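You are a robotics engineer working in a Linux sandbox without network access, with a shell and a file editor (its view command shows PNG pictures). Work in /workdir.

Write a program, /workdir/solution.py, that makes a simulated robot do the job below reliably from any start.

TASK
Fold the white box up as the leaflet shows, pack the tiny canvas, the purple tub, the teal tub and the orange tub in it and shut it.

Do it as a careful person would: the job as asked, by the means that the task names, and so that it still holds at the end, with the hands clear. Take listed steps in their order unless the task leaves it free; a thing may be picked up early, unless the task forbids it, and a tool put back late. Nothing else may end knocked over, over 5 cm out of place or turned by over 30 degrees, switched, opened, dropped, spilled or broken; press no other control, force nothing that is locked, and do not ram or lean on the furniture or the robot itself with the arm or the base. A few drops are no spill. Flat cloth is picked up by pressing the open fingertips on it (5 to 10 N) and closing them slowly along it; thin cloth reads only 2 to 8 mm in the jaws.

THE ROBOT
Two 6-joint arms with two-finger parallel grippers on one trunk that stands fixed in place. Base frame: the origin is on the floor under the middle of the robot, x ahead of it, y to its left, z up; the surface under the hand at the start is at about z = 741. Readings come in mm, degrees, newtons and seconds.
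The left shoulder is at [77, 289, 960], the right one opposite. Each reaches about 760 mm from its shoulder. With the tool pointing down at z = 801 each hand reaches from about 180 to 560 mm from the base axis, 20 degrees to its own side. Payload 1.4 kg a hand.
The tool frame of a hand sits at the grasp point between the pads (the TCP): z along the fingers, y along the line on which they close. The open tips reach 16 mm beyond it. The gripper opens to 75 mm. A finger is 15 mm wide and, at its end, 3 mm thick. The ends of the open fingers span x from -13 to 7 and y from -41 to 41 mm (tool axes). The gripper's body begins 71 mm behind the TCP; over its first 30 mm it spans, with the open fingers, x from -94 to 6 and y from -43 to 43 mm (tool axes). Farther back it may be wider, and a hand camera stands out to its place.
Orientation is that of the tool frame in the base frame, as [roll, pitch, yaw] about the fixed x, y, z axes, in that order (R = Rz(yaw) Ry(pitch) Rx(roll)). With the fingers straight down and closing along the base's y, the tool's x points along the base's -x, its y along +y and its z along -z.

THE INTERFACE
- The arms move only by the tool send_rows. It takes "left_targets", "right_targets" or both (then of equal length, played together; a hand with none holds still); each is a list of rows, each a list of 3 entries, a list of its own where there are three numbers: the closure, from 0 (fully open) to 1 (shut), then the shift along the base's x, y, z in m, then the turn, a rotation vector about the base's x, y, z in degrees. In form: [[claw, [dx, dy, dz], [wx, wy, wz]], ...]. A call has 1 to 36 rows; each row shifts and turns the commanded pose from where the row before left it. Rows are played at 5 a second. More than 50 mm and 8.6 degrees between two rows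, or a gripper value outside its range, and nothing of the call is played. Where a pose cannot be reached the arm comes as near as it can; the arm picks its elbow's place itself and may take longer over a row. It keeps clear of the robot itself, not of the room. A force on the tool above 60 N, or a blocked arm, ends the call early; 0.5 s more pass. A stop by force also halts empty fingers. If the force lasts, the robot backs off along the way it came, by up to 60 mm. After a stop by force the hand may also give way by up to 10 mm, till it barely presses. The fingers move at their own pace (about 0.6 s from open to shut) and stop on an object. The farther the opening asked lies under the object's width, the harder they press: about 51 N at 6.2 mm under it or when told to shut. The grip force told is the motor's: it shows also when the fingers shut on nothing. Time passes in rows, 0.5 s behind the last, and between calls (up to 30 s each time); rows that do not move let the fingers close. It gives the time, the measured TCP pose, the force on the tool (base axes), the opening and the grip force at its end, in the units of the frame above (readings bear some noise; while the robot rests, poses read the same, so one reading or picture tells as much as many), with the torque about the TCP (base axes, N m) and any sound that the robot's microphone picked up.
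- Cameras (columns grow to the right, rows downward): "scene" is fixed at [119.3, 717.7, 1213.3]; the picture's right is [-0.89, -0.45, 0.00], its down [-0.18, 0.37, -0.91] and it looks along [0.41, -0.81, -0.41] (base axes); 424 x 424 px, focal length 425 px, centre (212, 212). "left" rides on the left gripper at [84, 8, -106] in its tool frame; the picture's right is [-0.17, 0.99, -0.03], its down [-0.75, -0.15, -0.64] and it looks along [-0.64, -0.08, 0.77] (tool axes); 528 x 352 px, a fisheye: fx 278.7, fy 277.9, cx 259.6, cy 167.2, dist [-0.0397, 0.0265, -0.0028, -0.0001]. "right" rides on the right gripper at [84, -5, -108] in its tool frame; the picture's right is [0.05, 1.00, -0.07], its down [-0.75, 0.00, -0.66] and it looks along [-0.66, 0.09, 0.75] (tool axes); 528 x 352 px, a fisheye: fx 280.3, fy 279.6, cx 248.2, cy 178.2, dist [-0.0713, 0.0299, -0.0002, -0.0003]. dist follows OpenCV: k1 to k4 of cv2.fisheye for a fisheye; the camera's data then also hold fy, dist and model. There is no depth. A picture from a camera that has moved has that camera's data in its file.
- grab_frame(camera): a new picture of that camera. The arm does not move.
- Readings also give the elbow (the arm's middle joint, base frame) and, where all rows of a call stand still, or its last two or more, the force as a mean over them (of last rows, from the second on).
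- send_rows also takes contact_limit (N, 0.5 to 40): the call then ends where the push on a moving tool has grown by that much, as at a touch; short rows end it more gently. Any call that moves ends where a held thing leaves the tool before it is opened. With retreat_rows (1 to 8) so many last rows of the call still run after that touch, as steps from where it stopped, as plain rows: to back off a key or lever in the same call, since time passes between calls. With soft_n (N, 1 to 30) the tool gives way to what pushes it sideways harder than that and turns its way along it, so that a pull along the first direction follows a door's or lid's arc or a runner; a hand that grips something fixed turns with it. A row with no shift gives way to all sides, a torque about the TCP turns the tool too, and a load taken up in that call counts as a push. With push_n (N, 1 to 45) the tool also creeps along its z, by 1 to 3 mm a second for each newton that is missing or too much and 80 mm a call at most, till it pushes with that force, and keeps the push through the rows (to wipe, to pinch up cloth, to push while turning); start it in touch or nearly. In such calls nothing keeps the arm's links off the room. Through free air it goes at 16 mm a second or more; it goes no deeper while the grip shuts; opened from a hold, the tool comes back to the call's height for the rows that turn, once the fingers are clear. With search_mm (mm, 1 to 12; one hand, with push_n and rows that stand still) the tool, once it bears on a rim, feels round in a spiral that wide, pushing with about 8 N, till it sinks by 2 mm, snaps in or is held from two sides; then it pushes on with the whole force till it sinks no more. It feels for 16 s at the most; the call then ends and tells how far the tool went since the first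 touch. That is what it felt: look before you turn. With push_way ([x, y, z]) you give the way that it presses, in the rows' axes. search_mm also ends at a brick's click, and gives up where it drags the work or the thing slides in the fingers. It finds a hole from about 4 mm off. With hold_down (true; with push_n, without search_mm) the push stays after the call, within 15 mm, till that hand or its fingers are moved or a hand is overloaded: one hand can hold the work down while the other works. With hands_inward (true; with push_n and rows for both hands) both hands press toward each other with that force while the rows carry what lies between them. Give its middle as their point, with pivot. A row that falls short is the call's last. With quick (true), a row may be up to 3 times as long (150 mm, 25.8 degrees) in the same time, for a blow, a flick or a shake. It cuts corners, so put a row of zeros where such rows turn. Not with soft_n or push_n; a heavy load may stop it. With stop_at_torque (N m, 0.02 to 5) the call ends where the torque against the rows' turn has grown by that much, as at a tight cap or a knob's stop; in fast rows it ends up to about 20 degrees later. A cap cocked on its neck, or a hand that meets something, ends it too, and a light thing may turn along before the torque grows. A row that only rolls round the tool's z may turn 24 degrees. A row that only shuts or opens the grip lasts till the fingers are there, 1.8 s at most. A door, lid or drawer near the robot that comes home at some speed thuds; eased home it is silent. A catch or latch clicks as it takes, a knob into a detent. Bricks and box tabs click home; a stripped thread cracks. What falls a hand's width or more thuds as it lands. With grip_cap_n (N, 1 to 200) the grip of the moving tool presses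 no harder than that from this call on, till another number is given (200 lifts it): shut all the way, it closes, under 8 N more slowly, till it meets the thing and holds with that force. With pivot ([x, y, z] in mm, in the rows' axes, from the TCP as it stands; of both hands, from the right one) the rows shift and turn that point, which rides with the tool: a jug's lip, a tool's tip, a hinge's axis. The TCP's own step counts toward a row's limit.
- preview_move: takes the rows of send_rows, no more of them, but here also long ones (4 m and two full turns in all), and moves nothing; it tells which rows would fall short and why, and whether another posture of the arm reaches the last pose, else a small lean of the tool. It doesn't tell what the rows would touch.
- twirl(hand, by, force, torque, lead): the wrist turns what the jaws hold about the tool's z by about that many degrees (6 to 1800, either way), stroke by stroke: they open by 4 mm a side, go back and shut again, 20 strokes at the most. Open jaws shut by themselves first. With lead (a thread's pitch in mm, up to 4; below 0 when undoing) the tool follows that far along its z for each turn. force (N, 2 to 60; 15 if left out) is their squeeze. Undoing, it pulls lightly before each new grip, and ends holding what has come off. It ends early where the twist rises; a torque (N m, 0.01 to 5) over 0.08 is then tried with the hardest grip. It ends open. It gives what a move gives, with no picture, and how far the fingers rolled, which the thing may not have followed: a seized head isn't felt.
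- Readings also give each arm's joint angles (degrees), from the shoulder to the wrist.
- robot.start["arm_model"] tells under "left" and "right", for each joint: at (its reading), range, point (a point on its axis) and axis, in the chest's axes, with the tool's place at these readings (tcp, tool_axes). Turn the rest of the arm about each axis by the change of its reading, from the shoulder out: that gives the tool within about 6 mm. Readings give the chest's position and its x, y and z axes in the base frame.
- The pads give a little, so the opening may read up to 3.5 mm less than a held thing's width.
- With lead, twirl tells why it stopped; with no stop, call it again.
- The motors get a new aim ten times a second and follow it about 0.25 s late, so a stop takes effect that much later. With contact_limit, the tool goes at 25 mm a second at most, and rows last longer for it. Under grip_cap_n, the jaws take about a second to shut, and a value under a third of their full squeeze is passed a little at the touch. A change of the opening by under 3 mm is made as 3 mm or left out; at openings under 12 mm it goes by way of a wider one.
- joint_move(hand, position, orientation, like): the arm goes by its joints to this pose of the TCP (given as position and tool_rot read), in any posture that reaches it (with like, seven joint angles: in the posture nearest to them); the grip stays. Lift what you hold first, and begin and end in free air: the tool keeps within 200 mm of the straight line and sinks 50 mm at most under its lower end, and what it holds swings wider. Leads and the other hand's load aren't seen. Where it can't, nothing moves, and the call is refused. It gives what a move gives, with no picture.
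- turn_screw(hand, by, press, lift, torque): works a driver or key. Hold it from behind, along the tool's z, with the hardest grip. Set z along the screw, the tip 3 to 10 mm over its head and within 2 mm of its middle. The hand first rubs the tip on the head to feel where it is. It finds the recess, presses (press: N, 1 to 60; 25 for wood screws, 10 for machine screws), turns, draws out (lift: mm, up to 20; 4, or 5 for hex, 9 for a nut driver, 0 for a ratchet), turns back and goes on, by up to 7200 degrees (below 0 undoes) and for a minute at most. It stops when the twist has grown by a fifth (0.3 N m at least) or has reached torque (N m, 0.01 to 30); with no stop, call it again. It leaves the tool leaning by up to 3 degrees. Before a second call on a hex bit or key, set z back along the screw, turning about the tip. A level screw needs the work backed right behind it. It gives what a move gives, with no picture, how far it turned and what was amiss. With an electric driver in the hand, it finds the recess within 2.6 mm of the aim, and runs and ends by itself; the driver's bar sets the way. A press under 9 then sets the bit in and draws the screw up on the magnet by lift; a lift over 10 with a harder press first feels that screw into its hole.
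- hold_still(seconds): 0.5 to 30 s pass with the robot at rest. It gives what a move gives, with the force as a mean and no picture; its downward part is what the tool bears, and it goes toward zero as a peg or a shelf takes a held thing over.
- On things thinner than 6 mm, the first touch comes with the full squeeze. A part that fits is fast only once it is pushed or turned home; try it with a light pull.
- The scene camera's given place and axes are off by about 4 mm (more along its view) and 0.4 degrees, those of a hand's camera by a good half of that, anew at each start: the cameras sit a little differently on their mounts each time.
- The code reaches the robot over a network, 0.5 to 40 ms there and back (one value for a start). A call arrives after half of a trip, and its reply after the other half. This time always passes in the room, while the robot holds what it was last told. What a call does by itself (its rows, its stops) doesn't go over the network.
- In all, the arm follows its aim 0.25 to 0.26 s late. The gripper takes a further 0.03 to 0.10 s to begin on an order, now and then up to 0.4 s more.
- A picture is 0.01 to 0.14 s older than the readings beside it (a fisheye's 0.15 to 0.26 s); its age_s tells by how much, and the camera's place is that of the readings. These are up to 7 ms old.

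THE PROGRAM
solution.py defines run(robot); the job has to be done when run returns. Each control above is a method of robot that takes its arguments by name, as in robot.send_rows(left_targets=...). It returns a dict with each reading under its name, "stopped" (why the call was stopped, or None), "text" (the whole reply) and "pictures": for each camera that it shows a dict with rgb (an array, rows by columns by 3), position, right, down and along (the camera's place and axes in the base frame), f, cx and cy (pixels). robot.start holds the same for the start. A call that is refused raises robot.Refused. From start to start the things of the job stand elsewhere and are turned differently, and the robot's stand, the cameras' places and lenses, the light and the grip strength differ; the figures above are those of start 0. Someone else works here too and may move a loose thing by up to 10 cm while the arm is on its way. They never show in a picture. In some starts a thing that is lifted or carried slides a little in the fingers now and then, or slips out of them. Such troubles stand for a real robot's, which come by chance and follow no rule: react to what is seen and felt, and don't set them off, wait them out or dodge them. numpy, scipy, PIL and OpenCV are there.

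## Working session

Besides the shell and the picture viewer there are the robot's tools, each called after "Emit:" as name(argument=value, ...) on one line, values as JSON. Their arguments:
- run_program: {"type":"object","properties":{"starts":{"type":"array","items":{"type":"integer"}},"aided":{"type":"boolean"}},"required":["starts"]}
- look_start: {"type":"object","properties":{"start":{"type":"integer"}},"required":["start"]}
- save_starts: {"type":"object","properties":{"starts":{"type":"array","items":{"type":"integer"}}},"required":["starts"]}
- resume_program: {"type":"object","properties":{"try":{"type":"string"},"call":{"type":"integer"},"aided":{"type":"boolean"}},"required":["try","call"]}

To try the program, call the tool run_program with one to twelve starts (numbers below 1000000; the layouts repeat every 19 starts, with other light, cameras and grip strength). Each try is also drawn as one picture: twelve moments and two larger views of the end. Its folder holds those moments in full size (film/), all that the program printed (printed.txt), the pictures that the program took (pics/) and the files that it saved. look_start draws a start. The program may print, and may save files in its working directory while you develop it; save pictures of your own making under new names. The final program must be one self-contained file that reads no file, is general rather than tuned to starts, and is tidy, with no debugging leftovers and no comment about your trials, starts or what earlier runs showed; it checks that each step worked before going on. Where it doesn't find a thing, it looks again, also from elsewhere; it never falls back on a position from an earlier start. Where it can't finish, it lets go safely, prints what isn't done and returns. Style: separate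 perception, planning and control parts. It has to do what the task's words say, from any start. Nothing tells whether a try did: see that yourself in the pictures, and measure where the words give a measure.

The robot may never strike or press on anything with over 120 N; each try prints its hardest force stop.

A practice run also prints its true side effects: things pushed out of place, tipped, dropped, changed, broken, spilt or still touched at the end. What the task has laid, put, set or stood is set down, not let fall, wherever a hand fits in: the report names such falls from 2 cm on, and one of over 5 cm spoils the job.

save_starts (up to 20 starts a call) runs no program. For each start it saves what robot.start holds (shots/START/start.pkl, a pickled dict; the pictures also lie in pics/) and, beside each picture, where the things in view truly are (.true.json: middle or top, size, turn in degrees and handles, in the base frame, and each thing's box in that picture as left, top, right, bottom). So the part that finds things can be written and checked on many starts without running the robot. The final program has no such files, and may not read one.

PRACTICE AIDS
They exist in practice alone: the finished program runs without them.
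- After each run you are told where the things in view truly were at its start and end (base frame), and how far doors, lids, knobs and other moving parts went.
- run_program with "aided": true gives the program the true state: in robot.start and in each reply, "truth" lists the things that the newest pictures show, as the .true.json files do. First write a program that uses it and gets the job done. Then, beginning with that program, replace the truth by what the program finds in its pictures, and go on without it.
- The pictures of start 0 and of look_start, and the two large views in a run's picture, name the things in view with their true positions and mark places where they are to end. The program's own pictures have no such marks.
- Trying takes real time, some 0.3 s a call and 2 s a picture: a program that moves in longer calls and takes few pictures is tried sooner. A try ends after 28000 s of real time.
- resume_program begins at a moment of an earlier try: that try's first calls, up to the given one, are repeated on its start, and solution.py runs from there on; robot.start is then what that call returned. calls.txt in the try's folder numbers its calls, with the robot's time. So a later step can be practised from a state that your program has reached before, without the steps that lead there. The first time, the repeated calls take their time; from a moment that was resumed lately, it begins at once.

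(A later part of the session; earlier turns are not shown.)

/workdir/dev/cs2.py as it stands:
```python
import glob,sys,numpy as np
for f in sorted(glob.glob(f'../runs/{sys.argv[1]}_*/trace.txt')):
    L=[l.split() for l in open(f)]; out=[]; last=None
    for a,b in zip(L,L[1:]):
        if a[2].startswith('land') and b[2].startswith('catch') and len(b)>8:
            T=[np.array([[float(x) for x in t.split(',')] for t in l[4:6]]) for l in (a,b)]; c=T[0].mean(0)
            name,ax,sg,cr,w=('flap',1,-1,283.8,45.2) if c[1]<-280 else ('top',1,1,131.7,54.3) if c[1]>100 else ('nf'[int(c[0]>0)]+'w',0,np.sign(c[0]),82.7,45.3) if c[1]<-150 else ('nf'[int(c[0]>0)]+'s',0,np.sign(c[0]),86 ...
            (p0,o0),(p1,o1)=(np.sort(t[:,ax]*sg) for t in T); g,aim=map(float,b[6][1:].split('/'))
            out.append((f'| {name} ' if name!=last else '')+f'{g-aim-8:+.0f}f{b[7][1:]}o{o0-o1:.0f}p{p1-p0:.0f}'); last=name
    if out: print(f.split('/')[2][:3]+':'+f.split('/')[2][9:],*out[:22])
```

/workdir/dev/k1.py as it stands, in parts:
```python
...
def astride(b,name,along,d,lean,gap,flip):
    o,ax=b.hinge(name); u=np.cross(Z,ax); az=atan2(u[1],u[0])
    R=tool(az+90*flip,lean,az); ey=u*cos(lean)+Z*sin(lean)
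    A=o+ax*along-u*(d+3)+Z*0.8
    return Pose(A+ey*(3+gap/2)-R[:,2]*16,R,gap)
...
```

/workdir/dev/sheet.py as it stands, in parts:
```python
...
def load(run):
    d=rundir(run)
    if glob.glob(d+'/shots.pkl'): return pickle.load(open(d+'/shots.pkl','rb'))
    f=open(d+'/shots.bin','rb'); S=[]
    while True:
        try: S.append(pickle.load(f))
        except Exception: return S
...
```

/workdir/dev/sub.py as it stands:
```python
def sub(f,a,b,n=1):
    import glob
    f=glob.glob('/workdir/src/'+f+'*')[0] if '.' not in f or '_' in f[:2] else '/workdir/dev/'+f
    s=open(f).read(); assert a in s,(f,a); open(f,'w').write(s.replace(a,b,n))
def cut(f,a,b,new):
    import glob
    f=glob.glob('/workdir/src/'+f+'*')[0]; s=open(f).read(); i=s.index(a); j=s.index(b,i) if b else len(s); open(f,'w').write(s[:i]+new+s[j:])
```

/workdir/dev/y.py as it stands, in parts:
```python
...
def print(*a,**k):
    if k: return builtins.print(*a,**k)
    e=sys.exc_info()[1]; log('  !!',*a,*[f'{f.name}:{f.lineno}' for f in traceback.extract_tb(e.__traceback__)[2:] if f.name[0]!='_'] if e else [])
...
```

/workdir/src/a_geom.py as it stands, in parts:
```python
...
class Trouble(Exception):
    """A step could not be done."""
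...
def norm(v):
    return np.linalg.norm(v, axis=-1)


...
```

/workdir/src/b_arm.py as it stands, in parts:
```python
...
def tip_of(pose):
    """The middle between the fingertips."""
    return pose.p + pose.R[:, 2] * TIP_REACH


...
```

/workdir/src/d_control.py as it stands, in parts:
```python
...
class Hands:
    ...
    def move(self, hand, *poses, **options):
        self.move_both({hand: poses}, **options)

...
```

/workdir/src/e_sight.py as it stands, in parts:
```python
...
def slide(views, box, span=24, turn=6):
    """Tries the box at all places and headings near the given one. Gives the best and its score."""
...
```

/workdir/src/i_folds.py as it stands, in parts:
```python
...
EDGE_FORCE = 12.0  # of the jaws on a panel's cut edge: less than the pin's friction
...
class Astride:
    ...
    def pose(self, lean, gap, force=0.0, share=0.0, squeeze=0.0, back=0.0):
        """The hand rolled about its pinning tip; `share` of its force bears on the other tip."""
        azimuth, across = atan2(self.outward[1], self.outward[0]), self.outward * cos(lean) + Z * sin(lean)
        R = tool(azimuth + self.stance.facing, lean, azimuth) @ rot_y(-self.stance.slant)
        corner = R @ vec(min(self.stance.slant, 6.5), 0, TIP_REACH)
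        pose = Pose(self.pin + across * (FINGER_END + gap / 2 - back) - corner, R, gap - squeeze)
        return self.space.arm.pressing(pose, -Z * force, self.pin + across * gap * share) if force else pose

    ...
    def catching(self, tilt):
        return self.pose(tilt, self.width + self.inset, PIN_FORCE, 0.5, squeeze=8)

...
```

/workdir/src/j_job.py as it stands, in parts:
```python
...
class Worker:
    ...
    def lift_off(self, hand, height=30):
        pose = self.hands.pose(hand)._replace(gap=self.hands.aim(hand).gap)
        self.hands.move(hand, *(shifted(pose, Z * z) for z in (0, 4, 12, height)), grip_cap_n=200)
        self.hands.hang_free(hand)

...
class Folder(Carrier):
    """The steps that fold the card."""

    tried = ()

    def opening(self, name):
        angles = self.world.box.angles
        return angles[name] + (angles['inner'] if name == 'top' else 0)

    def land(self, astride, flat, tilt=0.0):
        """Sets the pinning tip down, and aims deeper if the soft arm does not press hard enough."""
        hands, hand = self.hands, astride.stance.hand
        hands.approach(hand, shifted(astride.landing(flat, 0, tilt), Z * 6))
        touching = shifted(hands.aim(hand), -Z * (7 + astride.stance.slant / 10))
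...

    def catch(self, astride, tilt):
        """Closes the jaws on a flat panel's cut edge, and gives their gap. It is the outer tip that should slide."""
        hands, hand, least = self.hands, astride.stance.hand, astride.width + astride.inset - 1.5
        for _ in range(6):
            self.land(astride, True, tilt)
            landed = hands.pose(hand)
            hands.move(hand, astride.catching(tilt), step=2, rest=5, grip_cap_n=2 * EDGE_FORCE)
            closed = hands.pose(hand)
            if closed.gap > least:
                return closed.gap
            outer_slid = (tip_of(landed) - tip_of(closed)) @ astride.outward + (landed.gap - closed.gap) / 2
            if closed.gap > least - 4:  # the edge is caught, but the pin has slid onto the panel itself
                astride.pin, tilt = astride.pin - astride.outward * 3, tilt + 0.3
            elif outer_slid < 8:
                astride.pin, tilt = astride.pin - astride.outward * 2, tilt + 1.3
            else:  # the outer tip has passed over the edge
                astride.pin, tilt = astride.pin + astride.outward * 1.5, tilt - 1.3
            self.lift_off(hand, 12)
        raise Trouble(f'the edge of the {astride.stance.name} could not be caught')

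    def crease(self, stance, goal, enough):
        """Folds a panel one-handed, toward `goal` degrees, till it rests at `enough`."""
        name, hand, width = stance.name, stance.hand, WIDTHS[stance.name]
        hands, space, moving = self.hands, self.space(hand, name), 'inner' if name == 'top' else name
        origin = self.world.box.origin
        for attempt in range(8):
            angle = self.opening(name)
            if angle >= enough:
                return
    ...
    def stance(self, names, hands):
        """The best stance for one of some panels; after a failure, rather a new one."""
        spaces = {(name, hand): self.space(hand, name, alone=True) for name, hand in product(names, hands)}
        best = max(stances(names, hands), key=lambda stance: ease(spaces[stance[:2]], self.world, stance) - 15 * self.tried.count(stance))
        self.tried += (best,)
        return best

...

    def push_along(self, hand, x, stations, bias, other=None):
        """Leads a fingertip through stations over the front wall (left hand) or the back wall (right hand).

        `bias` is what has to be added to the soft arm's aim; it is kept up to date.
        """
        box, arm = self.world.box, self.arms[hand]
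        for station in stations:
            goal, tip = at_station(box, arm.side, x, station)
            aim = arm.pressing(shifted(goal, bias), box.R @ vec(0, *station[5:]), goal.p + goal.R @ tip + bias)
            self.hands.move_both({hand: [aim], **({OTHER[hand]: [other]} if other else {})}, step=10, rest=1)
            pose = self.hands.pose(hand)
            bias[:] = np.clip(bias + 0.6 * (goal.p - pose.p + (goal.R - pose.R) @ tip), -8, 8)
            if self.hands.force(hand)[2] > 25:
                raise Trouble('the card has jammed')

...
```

```bash
cd /workdir/dev; python3 cs2.py '06[0-9]' | grep -E " -[0-9]f" | cut -c1-300; tail -12 n.py; cat y.py; cat sub.py
```

```text
066:0 | fs -1f15o12p4 | ns +8f23o6p2 +9f24o5p0 +10f24o6p0 +11f20o5p-0 +10f24o6p0 +10f20o6p-0 +10f24o6p0 +8f24o8p0
066:4 | fs +2f25o12p1 | ns +1f18o9p6 | top +7f24o8p1 | flap -2f21o12p6 +1f16o14p1 | nw +1f17o8p8 | fw +0f22o13p3
066:7 | fs +4f21o10p2 | ns +2f17o9p5 | top +2f19o11p2 | flap +3f21o11p2 | nw +3f25o9p4 | fw -2f20o12p5 -8f1o13p10 -3f21o15p3 -7f1o13p10 -2f20o14p3 -6f10o15p7
068:19 | fs -1f17o10p6 | ns +1f22o11p4 | top +5f21o10p2 | flap +4f19o10p2 | nw +1f18o10p4 | fw +4f24o10p1
068:21 | ns +4f20o11p0 | fs +2f23o11p3 | top +1f19o10p6 | flap -3f16o9p10 -2f13o10p8 +2f15o9p4 -3f28o13p6 -8f0o17p7 -8f0o22p2 -7f6o17p6 -7f3o21p2 -7f7o18p5 +0f15o9p6 -3f16o13p6 -4f22o15p5 -4f19o13p7 -4f22o13p6 -4f19o14p7 -4f20o13p7 | nw +4f21o12p0 | fw +5f22o11p0
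068:22 | fs -0f25o12p4 | ns -2f16o12p5 +6f19o10p0 | top -3f19o12p6 +8f20o7p0 | flap -1f14o12p5 +5f20o11p0 | nw +2f24o12p2 | fw -0f20o13p3
068:24 | fs +3f24o11p2 | ns +1f20o10p5 | top +5f22o9p1 | flap +2f23o10p4 | nw -1f18o9p7 | fw +4f21o11p1
068:28 | ns +11f20o2p3 -2f19o9p9 +3f15o9p4 | fs -3f19o13p6 +2f21o13p0 +2f20o12p2 | top +1f20o11p4 -1f20o12p4
068:29 | fs -2f22o9p8 +1f16o12p4 | ns +4f21o10p2 | top +2f22o9p5 | flap +5f21o9p2 | nw +2f18o8p7 | fw +5f22o10p1
068:32 | fs +4f19o10p1 | ns +2f20o9p5 | top +0f15o11p5 | flap +6f21o7p3 | nw -2f16o10p9 -3f14o11p8 -8f0o20p3 -7f1o18p5 -8f0o18p6 -8f0o19p4 -5f12o11p10 -8f2o18p6 -8f0o19p4 -8f0o20p4 -8f0o19p4 -8f0o19p5 -5f13o13p8 -5f12o12p10 -8f0o19p4 -8f0o19p4 -8f0o19p5 -8f0o22p2
        if extra and 'left the tool' not in str(extra): log(f'  #{s.n}',str(extra)[:170])
        o.pop('truth',None); return o
    def hold_still(s,**k): s.n+=1; return s.r.hold_still(**k)
    def grab_frame(s,camera):
        s.n+=1; o=s.r.grab_frame(camera=camera); s.note(o); o.pop('truth',None); return o
_view_init=View.__init__
def _vi(v,name,pic,H):
    _view_init(v,name,pic,H); s=H.robot; v.k=s.k; s.k+=1
    tag='/'.join(f.name for f in traceback.extract_stack()[:-1] if f.name not in('<module>','run','view','<listcomp>','main','w') and 'solution' in f.filename)
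    pickle.dump(dict(cam=name,pic=pic,tag=tag,n=s.n,o={k:x for k,x in H.reading.items() if k not in('pictures','text','truth')},sent={h:tuple(H.sent[h]) for h in HANDS},T=s.T,box=s.box and (s.box.origin,s.box.yaw,dict(s.angles)),items=dict(s.items),
        extra={**{h:H.arms[h].errors for h in HANDS},'scene':H.scene_errors},gauge=getattr(s,'gauge',None)),s.f); s.f.flush()
View.__init__=_vi
import zlib,base64
DRY=False; TRUTH=True; UNTIL=None; STATE=None; STATES=None; ONLY=None
def gauged(J):
    r=J.robot; b,tb=Box(*r.gauge[0]),Box(*r.gauge[1]); return Box(b.at(*tb.local(r.box.origin)),r.box.yaw+b.yaw-tb.yaw,r.box.angles)
def true_place(J,n):
    r=J.robot; b,tb=Box(*r.gauge[0]),Box(*r.gauge[1]); t=r.items[n]; return Place(b.at(*tb.local(vec(*t['centre'][:2],t['foot_top_z'][0]))),t['yaw']+b.yaw-tb.yaw)
def I(v): return ','.join(f'{x:.0f}' for x in np.ravel(v)).replace('-0','0')
_solve=Calibration.solve
def _s(C):
    b=_solve(C); r=C.hands.robot; r.gauge=((b.origin,b.yaw),(r.box.origin,r.box.yaw)); return b
Calibration.solve=_s
_survey=Worker.survey
def _sv(J,hand,expected=None,*a,**k):
    bad=''
    try: _survey(J,hand,expected,*a,**k)
    except Trouble as e:
        bad=' LOST'
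        if not TRUTH: log('  lost',J.robot.k); raise
    b,t=J.world.box,gauged(J); r=J.robot; A=lambda b,n:b.angles[n]+(n=='inner')*b.angles['top']
    pickle.dump(dict(k=r.k,hand=hand,expected=expected,before=getattr(J,'before',None),true=(t.origin,t.yaw,t.angles)),r.g); r.g.flush(); J.before=(t.origin,t.yaw,t.angles)
    log(f"  s{r.k} {I(t.origin[:2])}/{t.yaw:.0f} e{I((b.origin-t.origin)[:2])}",*[f"{short(n)}={A(t,n):.0f}"+(f"({A(b,n)-A(t,n):+.0f})" if abs(A(b,n)-A(t,n))>2.5 else '') for n in NAMES if n!='top' and (n in (expected or ()) or abs(A(b,n)-A(t,n))>6)],bad,*['TILT']*(r.tilt>3))
    if TRUTH: J.world.box=t.moved(b.origin,b.yaw) if norm(b.origin-t.origin)<4 and abs(b.yaw-t.yaw)<1.5 else t
    return J.world.box
Worker.survey=_sv
_sb=search_box
def search_box(*a): log('  SEARCHBOX'); return _sb(*a)
_se=Carrier.search
def _se2(J,n): log('  SEARCH',n); _se(J,n)
Carrier.search=_se2
_carry=Carrier.carry
def _c(J,P):
    n=P.name; was=J.world.things[n].p; _carry(J,P); t=true_place(J,n)
    log(f"  {n[:4]} {P.hand[0]}{np.degrees(np.arccos(-P.take.R[2,2])):.0f} {I(was[:2])}>{I(P.goal.p[:2])} c{P.cost:.0f} off {I(t.p-P.goal.p)} e{I((J.world.things[n].p-t.p)[:2])}",*[f"TILT{J.robot.items[n]['tilt']}"]*(J.robot.items[n]['tilt']>3))
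Carrier.carry=_c
def save_state(J,name):
    W=J.world; r=J.robot; B=lambda b:b and (b.origin,b.yaw,b.angles)
    D=dict(step=name,n=r.n,errors={h:J.arms[h].errors for h in HANDS},scene=J.hands.scene_errors,sent={h:tuple(J.hands.sent[h]) for h in HANDS},box=B(W.box),work=B(J.work),table=W.table and W.table.__dict__,
           things={k:tuple(v) for k,v in W.things.items()},spy=dict(angles=r.angles,items=r.items,z=r.z,gauge=getattr(r,'gauge',None)),spybox=B(r.box))
    open(f'state_{name}.txt','w').write(f'{r.n} '+base64.b64encode(zlib.compress(pickle.dumps(D))).decode())
def load_state(J,text):
    D=pickle.loads(zlib.decompress(base64.b64decode(text))); W=J.world; r=J.robot
    for h in HANDS: J.arms[h].errors=D['errors'][h]; J.hands.sent[h]=Pose(*D['sent'][h])
    J.hands.scene_errors=D['scene']; W.box=Box(*D['box']); J.work=Box(*D['work']); W.table=Table.__new__(Table); W.table.__dict__=D['table']; W.things={k:Place(*v) for k,v in D['things'].items()}
    r.__dict__.update(D['spy']); r.box=Box(*D['spybox']); r.n=D['n']; return D['step']
def print(*a,**k):
    if k: return builtins.print(*a,**k)
    e=sys.exc_info()[1]; log('  !!',*a,*[f'{f.name}:{f.lineno}' for f in traceback.extract_tb(e.__traceback__)[2:] if f.name[0]!='_'] if e else [])
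def run(robot):
    _LOG.append(open('log.txt','w')); r=Spy(robot); r.g=open('surveys.bin','wb'); J=Job(r); r.J=J; t0=time.time(); steps=J.steps()
    global STATE
    if STATES: STATE=STATES[min(STATES,key=lambda t:abs(t-robot.start['t']))]
    if STATE: first=load_state(J,STATE); steps=steps[[s.__name__ for s in steps].index(first):]
    try:
        for s in steps:
            if ONLY and s.__name__ not in ONLY: continue
            save_state(J,s.__name__); log(f"{s.__name__} #{r.n} t{J.hands.reading['t']:.0f}")
            if not J.attempt(s): log('GAVE UP'); J.let_go(); break
            if s.__name__=='look_round': log('  work',I(J.work.origin),'box',I(J.world.box.origin),*[n for n in THINGS if n not in J.world.things])
            if s.__name__==UNTIL: break
        log(f"END #{r.n} t{J.hands.reading['t']:.0f} real {time.time()-t0:.0f}")
    except Exception as e:
        log('ERR',f'#{r.n} k{r.k}',repr(e),*[f'{f.name}:{f.lineno}' for f in traceback.extract_tb(e.__traceback__)[1:]])
        if not DRY: [J.view(c) for c in CAMERAS]
_cr=Folder.crease
def _cr2(J,st,*a): log('  *',short(st.name),st.hand[0],st.along,st.slant,Astride(J.space(st.hand,st.name),J.world.box,st,25).most_lean()); _cr(J,st,*a)
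Folder.crease=_cr2
_catch=Folder.catch
def _ca(J,A,tilt):
    if DRY: J.land(A,True,tilt); J.hands.move(A.stance.hand,A.catching(tilt)); return A.width+A.inset+3
    n=J.robot.n; g=_catch(J,A,tilt)
    if J.robot.n-n>7: log(f'  catch{J.robot.n-n}')
    return g
Folder.catch=_ca
_room=roomiest
def roomiest(rate,options,enough):
    b=_room(rate,options,enough)
    if isinstance(b[0],Drawing): w=b[0]; log('  draw',w.hand[0],short(w.wall),I(w.box.origin[:2]),'lean',I([np.degrees(np.arccos(-p.R[2,2])) for p in (w.take[0],w.draw[0],w.leave)]),f'room{b[1]:.0f}')
    return b
_travel=Worker.travel
def _t(J,hand,goal,rest=1,**k):
    try: _travel(J,hand,goal,rest,**k)
    except Trouble as e:
        if 'free way' in str(e):
            S=J.space(hand,**k)
            for nm,p in (('from',J.hands.aim(hand)),('to',goal)):
                o=[]
                for z in (0,30,60,90):
                    q=shifted(p,Z*z); C=S.arm.capsules(q); o.append(I([S.arm.margin(*S.arm.nominal(q.p,q.R)),capsule_gap(C,S.other),body_gap(C),point_gap(C,S.obstacles)]))
                log('  ',nm,I(p.p),'joint,other,body,obst',*o)
        raise
Worker.travel=_t
_ps=side_angle
def side_angle(b,p):
    a=_ps(b,p) if not DRY else 180; log(f'  @{a:.0f}'); return a
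TRACE=(); PICS=False; SHOW=()
_send=Hands.send
def _sd(H,poses,options):
    try: _send(H,poses,options)
    finally:
        r=H.robot; fr=[f for f in traceback.extract_stack() if 'solution' in f.filename and f.name not in('<module>','run','_sd','send','play','move','move_both','grip') and f.name[0]!='_']
        if getattr(r,'gauge',None) and not DRY:
          on=any(f.name in TRACE for f in fr) and fr[-1].name not in ('travel','settle')
          if on and PICS: [r.J.view(c) for c in (poses if PICS is True else PICS)]
          b=gauged(r.J)
          for h in poses:
            p=H.pose(h); t=[b.local(p.p+p.R@vec(0,s*(p.gap/2+1.5),16)) for s in (-1,1)]; F=lambda v:','.join(f'{x:.1f}' for x in v)
            line=f"#{r.n} k{r.k} {fr[-1].name}:{fr[-1].lineno} {h[0]} {F(t[0])} {F(t[1]) if p.gap>3 else ''} g{p.gap:.1f}/{H.sent[h].gap:.0f} f{H.reading[h+'_grip_force']:.0f} F{I(H.force(h))}"+' click'*H.reading['text'].count('click')+' left'*('left the tool' in H.reading['text'])
            print(line,'q'+I(H.reading[h+'_joint angles']),file=open('trace.txt','a'))
            if on: log(line,*[f'{short(n)}={r.angles.get(n,0):.0f}' for n in SHOW])
Hands.send=_sd
_ss=shows_shut
def shows_shut(*a): return DRY or _ss(*a)
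def sub(f,a,b,n=1):
    import glob
    f=glob.glob('/workdir/src/'+f+'*')[0] if '.' not in f or '_' in f[:2] else '/workdir/dev/'+f
    s=open(f).read(); assert a in s,(f,a); open(f,'w').write(s.replace(a,b,n))
def cut(f,a,b,new):
    import glob
    f=glob.glob('/workdir/src/'+f+'*')[0]; s=open(f).read(); i=s.index(a); j=s.index(b,i) if b else len(s); open(f,'w').write(s[:i]+new+s[j:])
```

```bash
cd /workdir/dev; python3 - <<'E'
from sub import *
cut('j_','    def catch(self','    def crease(self','''    def catch(self, astride, tilt):
        """Closes the jaws on a flat panel's cut edge, and gives their gap. It is the outer tip that should slide."""
        hands, hand, least = self.hands, astride.stance.hand, astride.width + astride.inset - 0.5
        for _ in range(6):
            self.land(astride, True, tilt)
            landed = hands.pose(hand)
            hands.move(hand, astride.catching(tilt), step=2, rest=5, grip_cap_n=self.catching_force)
            closed = hands.pose(hand)
            outer_slid = (tip_of(landed) - tip_of(closed)) @ astride.outward + (landed.gap - closed.gap) / 2
            if closed.gap > landed.gap - 4:  # both tips have stuck
                self.catching_force += 5
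            elif closed.gap > least:
                return closed.gap
            elif outer_slid > 16:  # the outer tip has passed over the edge
                astride.pin, tilt = astride.pin + astride.outward * 1.5, tilt - 1
            else:  # the pin has slid onto the panel itself
                astride.pin, tilt = astride.pin - astride.outward * np.clip(outer_slid - 6, -2, 3), tilt + 0.4
                self.catching_force = max(self.catching_force - 7, EDGE_FORCE - 2)
            self.lift_off(hand, 12)
        raise Trouble(f'the edge of the {astride.stance.name} could not be caught')

''')
sub('j_','''    tried = ()
''','''    tried = ()
    catching_force = 2 * EDGE_FORCE  # adapted to how well the pads grip
''')
E
./rsm fold_first_side "TRUTH=False; UNTIL='fold_lid_flaps'" 79:41
```

```text
079_start41 call 86 t172
```

Emit:
resume_program(try="079_start41", call=86, aided=true)

```text
start 41: the program ran to its end; ended at 363 s after 110 calls; force stops 0; side effects: none; picture: runs/080_start41/film.png
truly, at the start (base frame, mm): white box middle [322.0, -57.0, 735.0], turned -162.0 degrees; tiny canvas middle [544.0, -168.0, 742.0], turned 15.0 degrees; white box inside top [322.0, -58.0, 736.0], turned -162.0 degrees; purple tub middle [587.0, 81.0, 750.0], turned -107.0 degrees; teal tub middle [559.0, 154.0, 750.0], turned 160.0 degrees; orange tub middle [515.0, -113.0, 750.0], turned 165.0 degrees; white box inner wall middle [272.0, 98.0, 735.0], turned to -0.0 degrees (shut 90.0, open 0.0); white box wall top middle [281.0, 71.0, 735.0], turned to -0.0 degrees (shut 90.0, open 0.0); white box front wall middle [290.0, 44.0, 735.0], turned to -0.0 degrees (shut 90.0, open 0.0); white box left front ear middle [396.0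, 79.0, 735.0], turned to -0.0 degrees (shut 90.0, open 0.0); white box right front ear middle [183.0, 11.0, 735.0], turned to -0.0 degrees (shut 90.0, open 0.0); white box left side middle [429.0, -22.0, 735.0], turned to -0.0 degrees (shut 90.0, open 0.0); white box right side middle [215.0, -91.0, 735.0], turned to -0.0 degrees (shut 90.0, open 0.0); white box right lid wing middle [288.0, -289.0, 735.0], turned to 0.0 degrees (shut 90.0, open 0.0); white box back wall middle [354.0, -157.0, 735.0], turned to -0.0 degrees (shut 90.0, open 0.0); white box lid flap middle [415.0, -348.0, 735.0], turned to 0.0 degrees (shut 90.0, open 0.0)
truly, at the end (base frame, mm): white box middle [383.0, 63.0, 735.0], turned -178.0 degrees; tiny canvas middle [531.0, -401.0, 742.0], turned -12.0 degrees; white box inside top [383.0, 62.0, 736.0], turned -178.0 degrees; purple tub middle [587.0, 81.0, 750.0], turned -107.0 degrees; teal tub middle [556.0, 221.0, 750.0], turned 73.0 degrees; orange tub middle [556.0, -303.0, 750.0], turned -23.0 degrees; white box left side middle [487.0, 66.0, 754.0], turned to 47.5 degrees (shut 90.0, open 0.0); white box left front ear middle [484.0, 172.0, 754.0], turned to 0.0 degrees (shut 90.0, open 0.0); white box front wall middle [381.0, 168.0, 735.0], turned to 0.7 degrees (shut 90.0, open 0.0); white box left back ear middle [490.0, -39.0, 754.0], turned to 0.0 degrees (shut 90.0, open 0.0); white box wall top middle [380.0, 197.0, 735.0], turned to 0.0 degrees (shut 90.0, open 0.0); white box inner wall middle [379.0, 225.0, 736.0], turned to -0.0 degrees (shut 90.0, open 0.0); white box back wall middle [386.0, -43.0, 735.0], turned to -0.0 degrees (shut 90.0, open 0.0); white box lid middle [389.0, -145.0, 735.0], turned to 0.0 degrees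 (shut 90.0, open 0.0); white box lid flap middle [392.0, -243.0, 735.0], turned to 0.1 degrees (shut 90.0, open 0.0); white box right lid wing middle [286.0, -151.0, 735.0], turned to 0.0 degrees (shut 90.0, open 0.0)
truly, parts that move: white box inner wall turns from 90 (shut) to 0 (open) degrees: -0 at the start, -0 to -0 on the way, -0 at the end; white box wall top turns from 90 (shut) to 0 (open) degrees: -0 at the start, -0 to -0 on the way, 0 at the end; white box front wall turns from 90 (shut) to 0 (open) degrees: -0 at the start, -0 to 0.9 on the way, 0.7 at the end; white box left front ear turns from 90 (shut) to 0 (open) degrees: -0 at the start, -0 to -0 on the way, 0 at the end; white box right front ear turns from 90 (shut) to 0 (open) degrees: -0 at the start, -0 to 1.3 on the way, 1.3 at the end; white box left side turns from 90 (shut) to 0 (open) degrees: -0 at the start, -0 to 97.6 on the way, 47.5 at the end; white box right side turns from 90 (shut) to 0 (open) degrees: -0 at the start, -0 to -0 on the way, 0 at the end; white box right lid wing turns from 90 (shut) to 0 (open) degrees: 0 at the start, 0 to 0 on the way, 0 at the end
```

```bash
cd /workdir/dev; cat ../runs/080_start41/log.txt | cut -c1-200; python3 cs2.py 080
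```

```text
fold_first_side #86 t172
  * fs r 0 0 48
  s3 329,-56/18 e0,2 
  catch9
  s6 327,-57/18 e1,3 fs=7 
  !! fold first side: the edge of the far side could not be caught crease:1790 catch:1770
  SEARCHBOX
  s9 312,-67/20 e-1,0 
  * fs l -45 0 56
  s12 312,-67/20 e0,0 
  catch12
  s15 306,-67/21 e1,-2 fs=23 
  s18 306,-67/21 e0,0 fs=48 
draw_box #177 t338
  draw l fs 380,65 lean 0,0,0 room108
  s21 390,63/2 e-1,0 fs=48 
calibrate #193 t363
ERR #193 k21 AttributeError("'NoneType' object has no attribute 'blanks'") attempt:2087 calibrate:1548
080:41 | fs -6f10o11p10 +2f10o8p6 -1f10o9p7 -1f9o14p2 -3f13o19p0 -7f5o18p4 -7f4o17p6 -6f6o10p11 -2f10o12p5 -1f8o12p5 +0f6o12p3
```

```bash
cd /workdir/dev; ./tr 80 41 90 178 | grep -E "land|catch|crease"
```

```text
#94 land r 146,-1,-3 76,-0,-1 g67.3/68 f0 F-4,0,25 
#95 catch r 135,0,-3 85,1,-1 g46.2/44 f10 F1,1,25 
#100 land r 142,-1,-2 71,-0,-0 g68.1/68 f0 F0,-2,23 
#101 catch r 134,-1,-2 77,-0,-1 g54.0/44 f10 F1,0,24 
#102 crease r 106,0,40 78,0,0 g46.2/45 f0 F6,1,15 
#103 crease r 149,-0,15 82,-0,12 g63.6/64 f0 F1,-1,-1 
#109 land r 144,-0,-3 74,-0,-1 g67.3/68 f0 F3,1,24 
#110 catch r 135,-0,-2 81,-0,-1 g51.4/44 f10 F2,1,24 
#114 land r 143,-0,-3 72,-0,-2 g68.1/68 f0 F3,2,25 
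#115 catch r 128,-0,-2 74,-0,-1 g51.4/44 f9 F1,1,25 
#119 land r 141,-0,-1 70,-1,-1 g68.1/68 f0 F2,0,24 
#120 catch r 122,-1,-2 70,-0,-0 g49.2/44 f13 F1,0,25 
#124 land r 142,0,-2 71,0,-1 g68.1/68 f0 F2,-1,24 
#125 catch r 124,-1,-3 76,-1,-1 g45.1/44 f5 F0,0,25 
#129 land r 145,-0,-3 74,-0,-1 g68.1/68 f0 F0,-1,23 
#130 catch r 129,-1,-3 81,-1,-1 g45.1/44 f4 F0,0,25 
#134 land r 146,-2,-3 75,-1,-0 g68.1/68 f0 F-3,1,25 
#135 catch r 136,-1,-3 87,-0,-1 g46.2/44 f6 F0,0,25 
#155 land l 77,50,-1 147,49,-3 g67.7/68 f0 F-3,1,22 
#156 catch l 82,48,-1 135,48,-3 g50.3/44 f10 F0,0,25 
#159 land l 72,46,-1 144,45,-3 g68.5/68 f0 F2,0,24 
#160 catch l 78,46,-1 132,46,-3 g51.1/44 f8 F0,0,24 
#163 land l 70,47,-1 141,46,-3 g67.7/68 f0 F2,-1,24 
#164 catch l 73,48,-1 129,47,-3 g52.5/44 f6 F1,0,25 
#165 crease l 83,49,5 111,48,47 g47.7/44 f9 F-2,-2,28 
#166 crease l 82,44,12 148,44,14 g62.5/62 f0 F1,-1,-1 
#172 land l 60,45,-0 138,45,-0 g75.1/75 f0 F-2,0,22 
#173 crease l 68,43,5 97,43,45 g46.2/48 f0 F2,1,22 
#174 crease l 62,43,11 140,43,15 g75.1/75 f0 F0,0,-1 
```

```bash
cd /workdir/dev; sed -n '/^fold_back_ears/,/^fold_front_ears/p;/^fold_lid/,/^raise/p;/^shut/,$p' ../runs/079_start40/log.txt | cut -c1-150 | grep -v "^   \(from\|to\)" | head -70; ./tr 79 40 240 252; ./tr 79 40 425 445
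```

```text
fold_back_ears #212 t380
  s76 370,63/-1 e0,2 
  s79 362,66/-5 e3,2 fs=86 fbe=83 
  s82 356,66/-8 e0,2 fs=84 fbe=87 
  #249 ['stopped in row 1 (left hand): the force on the tool passed its limit at 60 N (the readings are from after the stop); the commanded pose is no
  !! fold back ears: a move ended early: stopped in row 1 (left hand): the force on the tool passed its limit at 60 N (the readings are from after the
  SEARCHBOX
  s85 352,68/-10 e0,1 nbe=-16(+32) 
  s88 352,68/-10 e0,1 nbe=-16(+32) 
  draw l fs 370,65 lean 0,0,0 room114
  s91 367,65/-1 e3,0 fs=89(+6) 
  s94 367,65/-1 e0,0 
  s97 367,65/-1 e0,1 ns=89 nbe=92 
fold_front_ears #303 t549
fold_lid_flaps #388 t691
  s121 365,66/-1 e0,1 
  * flap r 0 0 52
  s124 365,66/-1 e-1,1 
  s127 365,65/-1 e0,2 flap=29 
  s130 365,66/-1 e0,3 flap=61 
  s133 365,66/-1 e0,0 
  * nw r -16 0 48
  s136 365,66/-1 e-1,0 
  s139 364,66/-0 e-1,1 nw=28 
  #438 ['stopped in row 26 (right hand): the force on the tool passed its limit at 70 N (the readings are from after the stop); the commanded pose is 
  !! fold lid flaps: a move ended early: stopped in row 26 (right hand): the force on the tool passed its limit at 70 N (the readings are from after t
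  SEARCHBOX
  s142 378,68/1 e-1,0 
  s145 378,68/1 e0,1 
  * flap r 0 0 52
  s148 378,68/1 e0,0 
  * nw r -16 12 48
  * fw r 16 0 56
  s151 378,68/1 e1,1 
  s154 378,69/1 e1,1 fw=22 
  s157 378,69/1 e2,1 fw=91 
raise_back #484 t868
shut #598 t1044
  s181 376,74/-2 e-2,0 
  s184 376,76/-2 e-1,3 back=90 lid=59 
  SEARCHBOX
  s187 376,122/-1 e-4,7 back=87 lid=78 flap=103(-7) 
  SEARCHBOX
  s190 375,172/-1 e0,3 back=87 lid=78(+3) flap=102(-36) 
  !! shut: the left hand cannot reach [377. 286. 830.] tuck_flap:2019 move:453 move_both:457 motor_poses:503
  SEARCHBOX
  s193 376,173/-1 e0,2 
  !! shut: there is no free way for the left hand swing_lid:2002 travel:1462
  SEARCHBOX
  s196 376,173/-1 e-2,1 
  !! shut: there is no free way for the left hand swing_lid:2002 travel:1462
  SEARCHBOX
  s199 376,173/-1 e-2,0 
  !! shut: there is no free way for the left hand swing_lid:2002 travel:1462
GAVE UP
END #675 t1262 real 1701
#240 fold_ear r 52,-86,36 57,-54,35 g30.0/30 f0 F2,1,0 
#241 rise r 53,-85,69 58,-52,69 g30.0/30 f0 F2,2,0 
#242 fold_ear r 52,-108,71 61,-31,70 g75.0/75 f0 F-1,0,0 
#246 travel r -118,-121,66 -74,-91,65 g50.0/50 f0 F0,0,0 
#247 approach r -119,-121,37 -75,-92,36 g50.0/50 f0 F0,-1,0 
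#248 settle r -118,-121,35 -74,-91,34 g50.0/50 f0 F0,1,0 
#249 fold_ear r -85,-100,39 g1.1/0 f58 F1,-1,2 
#250 let_go l -2,104,9 -8,177,9 g69.9/70 f0 F1,0,-1 
#251 let_go l -2,102,9 -9,179,9 g75.0/75 f0 F0,0,-1 
#252 let_go l -2,102,68 -9,179,68 g75.0/75 f0 F-1,0,-2 
#426 approach r -76,-223,4 -140,-223,3 g60.9/61 f0 F0,0,1 
#427 settle r -75,-224,3 -139,-224,2 g60.9/61 f0 F-1,0,0 
#428 land r -76,-227,-1 -140,-227,-3 g60.9/61 f0 F-3,1,27 
#429 catch r -77,-228,-0 -130,-228,-3 g50.2/37 f22 F-2,2,28 
#430 crease r -75,-224,1 -105,-223,38 g45.1/40 f11 F-27,-16,46 
#431 crease r -76,-224,8 -140,-224,11 g60.1/60 f0 F1,1,-1 
#435 approach r -52,-221,4 -130,-221,4 g75.0/75 f0 F-1,-1,1 
#436 settle r -52,-222,3 -130,-223,3 g75.0/75 f0 F0,0,1 
#437 land r -55,-227,-3 -133,-227,-2 g75.0/75 f0 F0,1,28 
#438 crease r -50,-219,1 -62,-216,13 g14.7/9 f0 F1,1,8 
#439 let_go l -38,29,179 39,29,179 g74.5/75 f0 F0,-1,0 
#440 let_go l -38,29,179 39,29,179 g74.5/75 f0 F0,0,0 
#441 hang_free l -38,29,179 39,29,179 g74.5/75 f0 F0,0,0 
#442 let_go r -49,-219,2 -58,-217,12 g9.9/9 f21 F-4,-2,2 
#443 let_go r -44,-218,1 -69,-213,26 g33.4/35 f0 F-8,-3,14 
#444 let_go r -39,-219,55 -68,-218,78 g34.9/35 f0 F2,0,-1 
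#445 hang_free r -38,-219,54 -68,-218,78 g34.9/35 f0 F2,1,-1 
```

```bash
cd /workdir/dev; ./tr 79 40 212 239 | cut -c1-100; ./tr 79 40 283 300 | grep -E "hold|lift"; grep -A12 "^249\b\|^ *249" ../runs/079_start40/calls.txt | head -5 | cut -c1-300
```

```text
#212 lift_off r -2,-165,29 g0.0/0 f44 F1,1,-2 
#213 travel l -40,176,182 37,177,183 g75.0/75 f0 F0,0,-1 
#214 travel r 42,-303,182 -35,-304,181 g75.0/75 f0 F2,0,0 
#218 travel l 2,104,9 2,177,9 g69.9/70 f0 F0,0,0 
#219 settle l 0,105,7 0,178,8 g69.9/70 f0 F1,0,1 
#220 hold_down l -1,106,-0 -1,178,-0 g69.7/70 f0 F1,1,18 
#221 travel r 119,-97,67 68,-110,66 g50.0/50 f0 F-3,-2,0 
#222 approach r 118,-98,38 67,-111,37 g50.0/50 f0 F0,0,1 
#223 settle r 119,-99,35 67,-113,34 g50.0/50 f0 F-1,1,1 
#224 fold_ear r 96,-105,34 g1.1/0 f59 F0,0,2 
#225 fold_ear r 57,-52,36 g1.7/0 f58 F-1,-4,4 
#226 fold_ear r 57,-52,36 g1.7/0 f58 F-2,-4,4 
#227 fold_ear r 43,-76,38 g1.1/0 f58 F-5,-3,0 
#228 fold_ear r 50,-86,36 54,-53,35 g30.0/30 f0 F1,1,0 
#229 rise r 51,-86,70 55,-53,70 g30.0/30 f0 F-1,1,-1 
#230 fold_ear r 49,-108,73 59,-31,72 g74.5/75 f0 F-2,-2,0 
#234 travel r 60,-104,67 54,-51,66 g50.4/50 f0 F4,2,0 
#235 approach r 60,-103,38 54,-50,37 g50.4/50 f0 F0,0,0 
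#236 settle r 61,-104,37 55,-51,36 g50.4/50 f0 F0,0,0 
#237 fold_ear r 57,-81,35 g1.1/0 f58 F2,1,1 
#238 fold_ear r 65,-55,34 g1.7/0 f58 F2,3,3 
#239 fold_ear r 49,-77,38 g1.1/0 f59 F2,1,1 
#289 hold_down l -4,105,-2 -4,177,-1 g69.3/70 f0 F1,2,28 
249 443.5 s send_rows
250 444.4 s send_rows
251 445.4 s send_rows
252 446.9 s send_rows
253 447.8 s send_rows
```

```bash
cd /workdir/dev; cat py | head -20; grep -n "def load" -A8 lib.py py 2>/dev/null | head -30
```

```text
#!/bin/bash
# py: run stdin with p.py preloaded
cd /workdir/dev; (echo "exec(open('/workdir/dev/p.py').read())"; cat) > _tmp$$.py; python3 _tmp$$.py "$@"; rm _tmp$$.py
```

```bash
cd /workdir/dev; cat p.py | cut -c1-260; ./py <<'E'
S=load('79:40')
for k,s in enumerate(S):
    if 212<s['n']<256 and s['cam']=='scene': print(k,s['n'],s['o']['left_contact_force'],s['o']['left_torque'],s['o']['left_joint angles'],s['o']['left_position'],s['o']['left_tool_rot'])
E
```

```text
import glob,pickle,time,sys,json
for _f in sorted(glob.glob('/workdir/src/[a-z]_*.py')): exec(compile(open(_f).read(),_f,'exec'))
from sheet import load,tile,rundir
np.set_printoptions(precision=1,suppress=True,linewidth=220)
def hands_for(o,errors=None,sent=None):
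    class R: start=o
    H=Hands(R)
    if sent: H.sent={h:Pose(*sent[h]) for h in HANDS}
    for h in errors or ():
        if h=='scene': H.scene_errors=errors[h]
        else: H.arms[h].errors=errors[h]
    return H
def view_of(s,errors=None): return View(s['cam'],s['pic'],hands_for(s['o'],errors or s.get('extra'),s.get('sent')))
def short(n): return ''.join(w[0] for w in n.split()) if ' ' in n else n
def draw(v,box,k=1.5):
    im=cv2.resize(v.rgb[:,:,::-1],None,fx=k,fy=k,interpolation=cv2.INTER_CUBIC); e=Edges(v,box,2); o,t=e.found()
    for uv,w in zip(e.uv,t/e.weight): cv2.circle(im,tuple(((uv+.5)*k*16-8).astype(int)),16,(0,200,0) if w>.4 else (0,0,255),-1,cv2.LINE_AA,4)
    return im if v.name=='scene' else im[::-1,::-1].copy()
def start_of(i):
    d=pickle.load(open(f'/workdir/shots/{i}/start.pkl','rb')); T={}
    for c in ('scene','left','right'):
        for t in json.load(open(f'/workdir/shots/{i}/pics/000_{c}.true.json'))['things']: T[t['name']]=t
    return d,T
ALL=(0,1,2,4,5,7,9,10,13,15,16,17)
def surveyed(st):
    D=pickle.load(open(f'/tmp/sv{st}.pkl','rb')); b=Box(*D['box']); tb=Box(*D['true'][:2]); V=[view_of(s,D['E']) for s in D['S']]
    return V,b,D['T'],lambda p:b.at(*tb.local(vec(*p)))
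75 217 [-1.0, 0.2, -0.5] [0.04, -0.01, -0.02] [5.1, 7.2, 0.0, 102.8, 63.5, 67.3, -86.9] [385.9, 247.6, 951.3] [174.3, 22.8, 85.5]
78 233 [1.9, 2.0, 18.6] [-0.64, 0.11, 0.01] [16.1, 35.7, 0.0, 108.9, 31.5, 92.2, 11.8] [384.2, 204.0, 766.4] [178.6, 4.2, 175.7]
81 245 [1.7, 0.4, 19.0] [-0.27, 0.13, -0.26] [16.2, 35.7, 0.0, 109.0, 31.4, 92.1, 10.9] [384.2, 203.3, 766.4] [178.6, 4.3, 174.7]
```

```bash
cd /workdir/dev; ./tr 79 40 598 660 | grep -v "travel\|settle" | cut -c1-90 | sed 's/push_along/pa/' | head -62
```

```text
#604 approach l -32,84,38 30,84,38 g59.4/60 f0 F-1,1,0 
#606 reach_under_lid r -1,-233,55 g0.0/0 f40 F2,0,-1 
#607 pa r -1,-191,128 g0.0/0 f41 F1,-1,0 
#608 pa r -2,-135,159 g0.0/0 f41 F-1,-1,-1 
#609 pa r -3,-64,167 g0.0/0 f41 F-2,-2,1 
#610 pa r -1,-2,139 g0.0/0 f41 F-1,-2,0 
#611 pa r -0,-94,168 g0.0/0 f41 F2,0,0 
#612 pa r -0,-194,131 g0.0/0 f41 F0,0,0 
#613 pa r -2,-202,72 g0.0/0 f40 F0,0,1 
#614 pa r -1,-188,37 -2,-159,69 g39.9/40 f0 F-2,0,0 
#615 pa r -2,-152,52 -2,-111,94 g56.1/56 f0 F-2,0,0 
#616 pa r -1,-108,50 -2,-66,91 g56.1/56 f0 F-1,-1,1 
#617 pa r -1,-88,37 -2,-48,76 g52.9/54 f0 F-1,-3,1 
#618 lid_lag l -32,128,46 30,128,46 g59.4/60 f0 F-2,-1,1 
#619 pa r -1,-83,33 -1,-43,72 g52.9/54 f0 F0,-1,1 
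#623 tuck_flap l -33,73,104 29,73,104 g59.4/60 f0 F0,2,0 
#624 approach l -33,69,101 29,69,101 g59.6/60 f0 F0,0,0 
#626 pa r -2,-83,33 -2,-42,70 g52.7/54 f0 F0,-5,2 
#626 pa l -32,62,104 29,63,104 g59.4/60 f0 F1,3,0 
#627 pa r -1,-79,37 -2,-35,71 g52.9/53 f0 F-1,-3,3 
#627 pa l -32,67,86 29,68,86 g59.4/60 f0 F0,1,0 
#628 pa r -1,-80,37 -2,-32,66 g52.9/52 f0 F-1,-5,3 
#628 pa l -32,70,69 30,71,69 g59.4/60 f0 F0,2,0 
#629 pa r -1,-78,38 -2,-31,63 g49.8/51 f0 F0,-5,5 
#629 pa l -32,75,56 29,76,55 g59.4/60 f0 F0,2,1 
#630 lid_lag l -32,118,58 29,119,58 g59.4/60 f0 F-1,-3,4 
#631 pa r 0,-76,33 -0,-27,54 g50.0/50 f0 F-2,-2,3 
#635 lid_lag l -34,123,57 27,124,57 g59.4/60 f0 F-2,-4,5 
#636 pa r -2,-76,30 -2,-35,69 g54.0/54 f0 F0,1,0 
#640 let_go l -31,71,59 30,72,59 g59.4/60 f0 F3,2,-2 
#641 let_go l -39,73,59 37,73,59 g74.5/75 f0 F0,0,0 
#642 let_go l -38,73,117 38,74,117 g74.5/75 f0 F1,1,-1 
#643 let_go r -1,-125,29 -1,-83,68 g54.0/54 f0 F-1,-1,1 
#644 let_go r -1,-133,22 -1,-76,76 g75.0/75 f0 F-2,-1,0 
#645 let_go r 0,-166,71 0,-109,125 g75.0/75 f0 F2,1,0 
#652 let_go l -42,176,178 35,177,178 g74.5/75 f0 F0,0,-2 
#653 let_go l -42,176,178 35,177,178 g74.5/75 f0 F0,0,-1 
#654 let_go r 42,-298,178 -35,-299,178 g75.0/75 f0 F1,0,1 
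#655 let_go r 42,-298,178 -35,-299,178 g75.0/75 f0 F1,0,0 
```

```bash
cd /workdir/dev; python3 sheet.py 79:40 "[181,182,183,184,185,186]" 0.8
```

```text
(no output)
```

View /workdir/v/s.png

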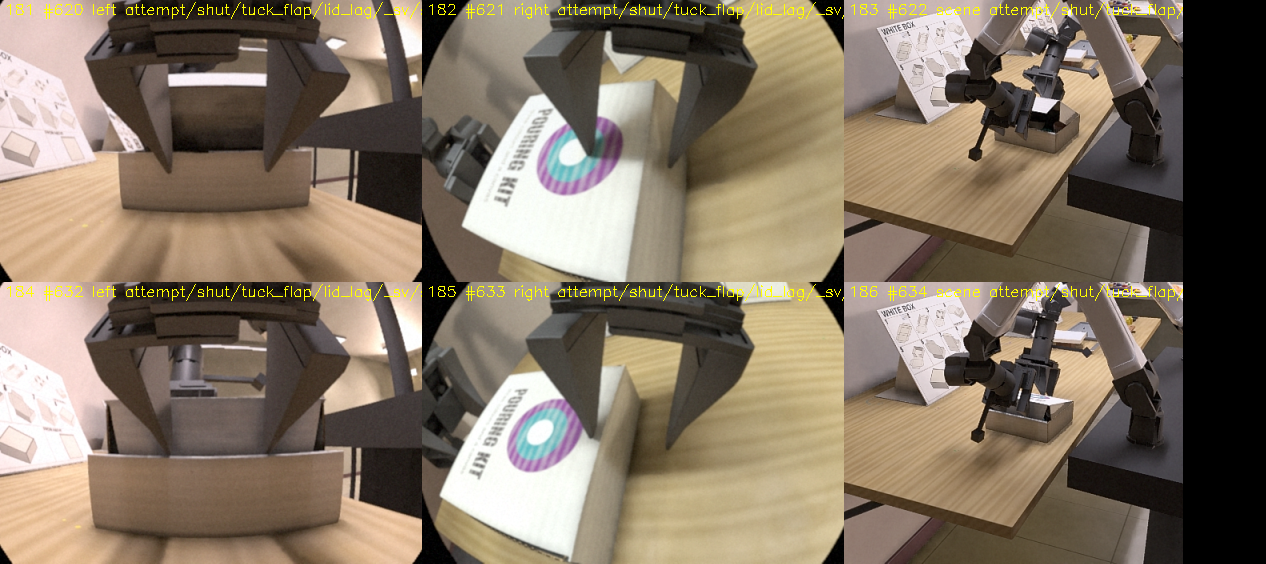

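```bash
cd /workdir/dev; python3 - <<'E'
import glob,numpy as np
for f in sorted(glob.glob('../runs/07[2-9]_*/trace.txt')):
    for l in open(f):
        w=l.split(); F=[x for x in w if x[0]=='F'][0]; F=np.array(list(map(float,F[1:].split(','))))
        if np.linalg.norm(F)>44: print(f.split('/')[2],w[0],*w[2:])
E
```

```text
072_start30 #578 crease:1770 r 58.6,-230.0,3.4 52.4,-230.2,-2.9 g5.8/6 f32 F-17,-1,44 q39,38,0,137,-31,117,-63
072_start35 #733 approach:482 l 33.3,-9.5,68.9 92.1,-10.3,68.0 g55.8/56 f0 F2,-7,53 q43,40,0,85,54,90,-48
072_start35 #773 settle:495 l 31.2,-3.4,55.0 90.3,-3.4,52.3 g56.1/56 f0 F-3,-5,51 q41,42,0,87,53,90,-55
072_start35 #774 settle:495 l 31.3,-2.6,55.3 90.4,-2.6,52.5 g56.1/56 f0 F-1,-4,49 q41,42,0,86,53,90,-55
072_start35 #775 settle:495 l 31.4,-1.9,55.2 90.5,-2.0,52.4 g56.1/56 f0 F-1,-5,47 q41,42,0,86,53,90,-55
072_start35 #790 settle:495 l 36.8,-3.1,54.8 95.5,-3.5,53.1 g55.8/56 f0 F-4,-7,56 q42,36,0,98,47,91,-61
072_start35 #791 settle:495 l 36.8,-2.4,55.1 95.6,-2.8,53.4 g55.8/56 f0 F-2,-7,55 q42,36,0,98,47,91,-61
072_start35 #792 settle:495 l 36.5,-2.0,55.2 95.3,-2.4,53.5 g55.8/56 f0 F-3,-7,55 q42,36,0,97,48,91,-61
072_start35 #793 draw_toward:1654 l 71.1,3.5,55.4 g0.0/0 f38 F-7,-6,48 q41,39,0,93,51,92,-60
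072_start35 #807 approach:482 l 35.9,-9.4,57.0 94.3,-9.5,55.4 g55.4/56 f0 F-2,-8,48 q43,27,0,110,42,90,-66
079_start40 #430 crease:1797 r -75.5,-224.7,1.4 -105.6,-223.9,38.9 g45.1/40 f11 F-27,-16,46 q29,61,0,79,82,70,-70
```

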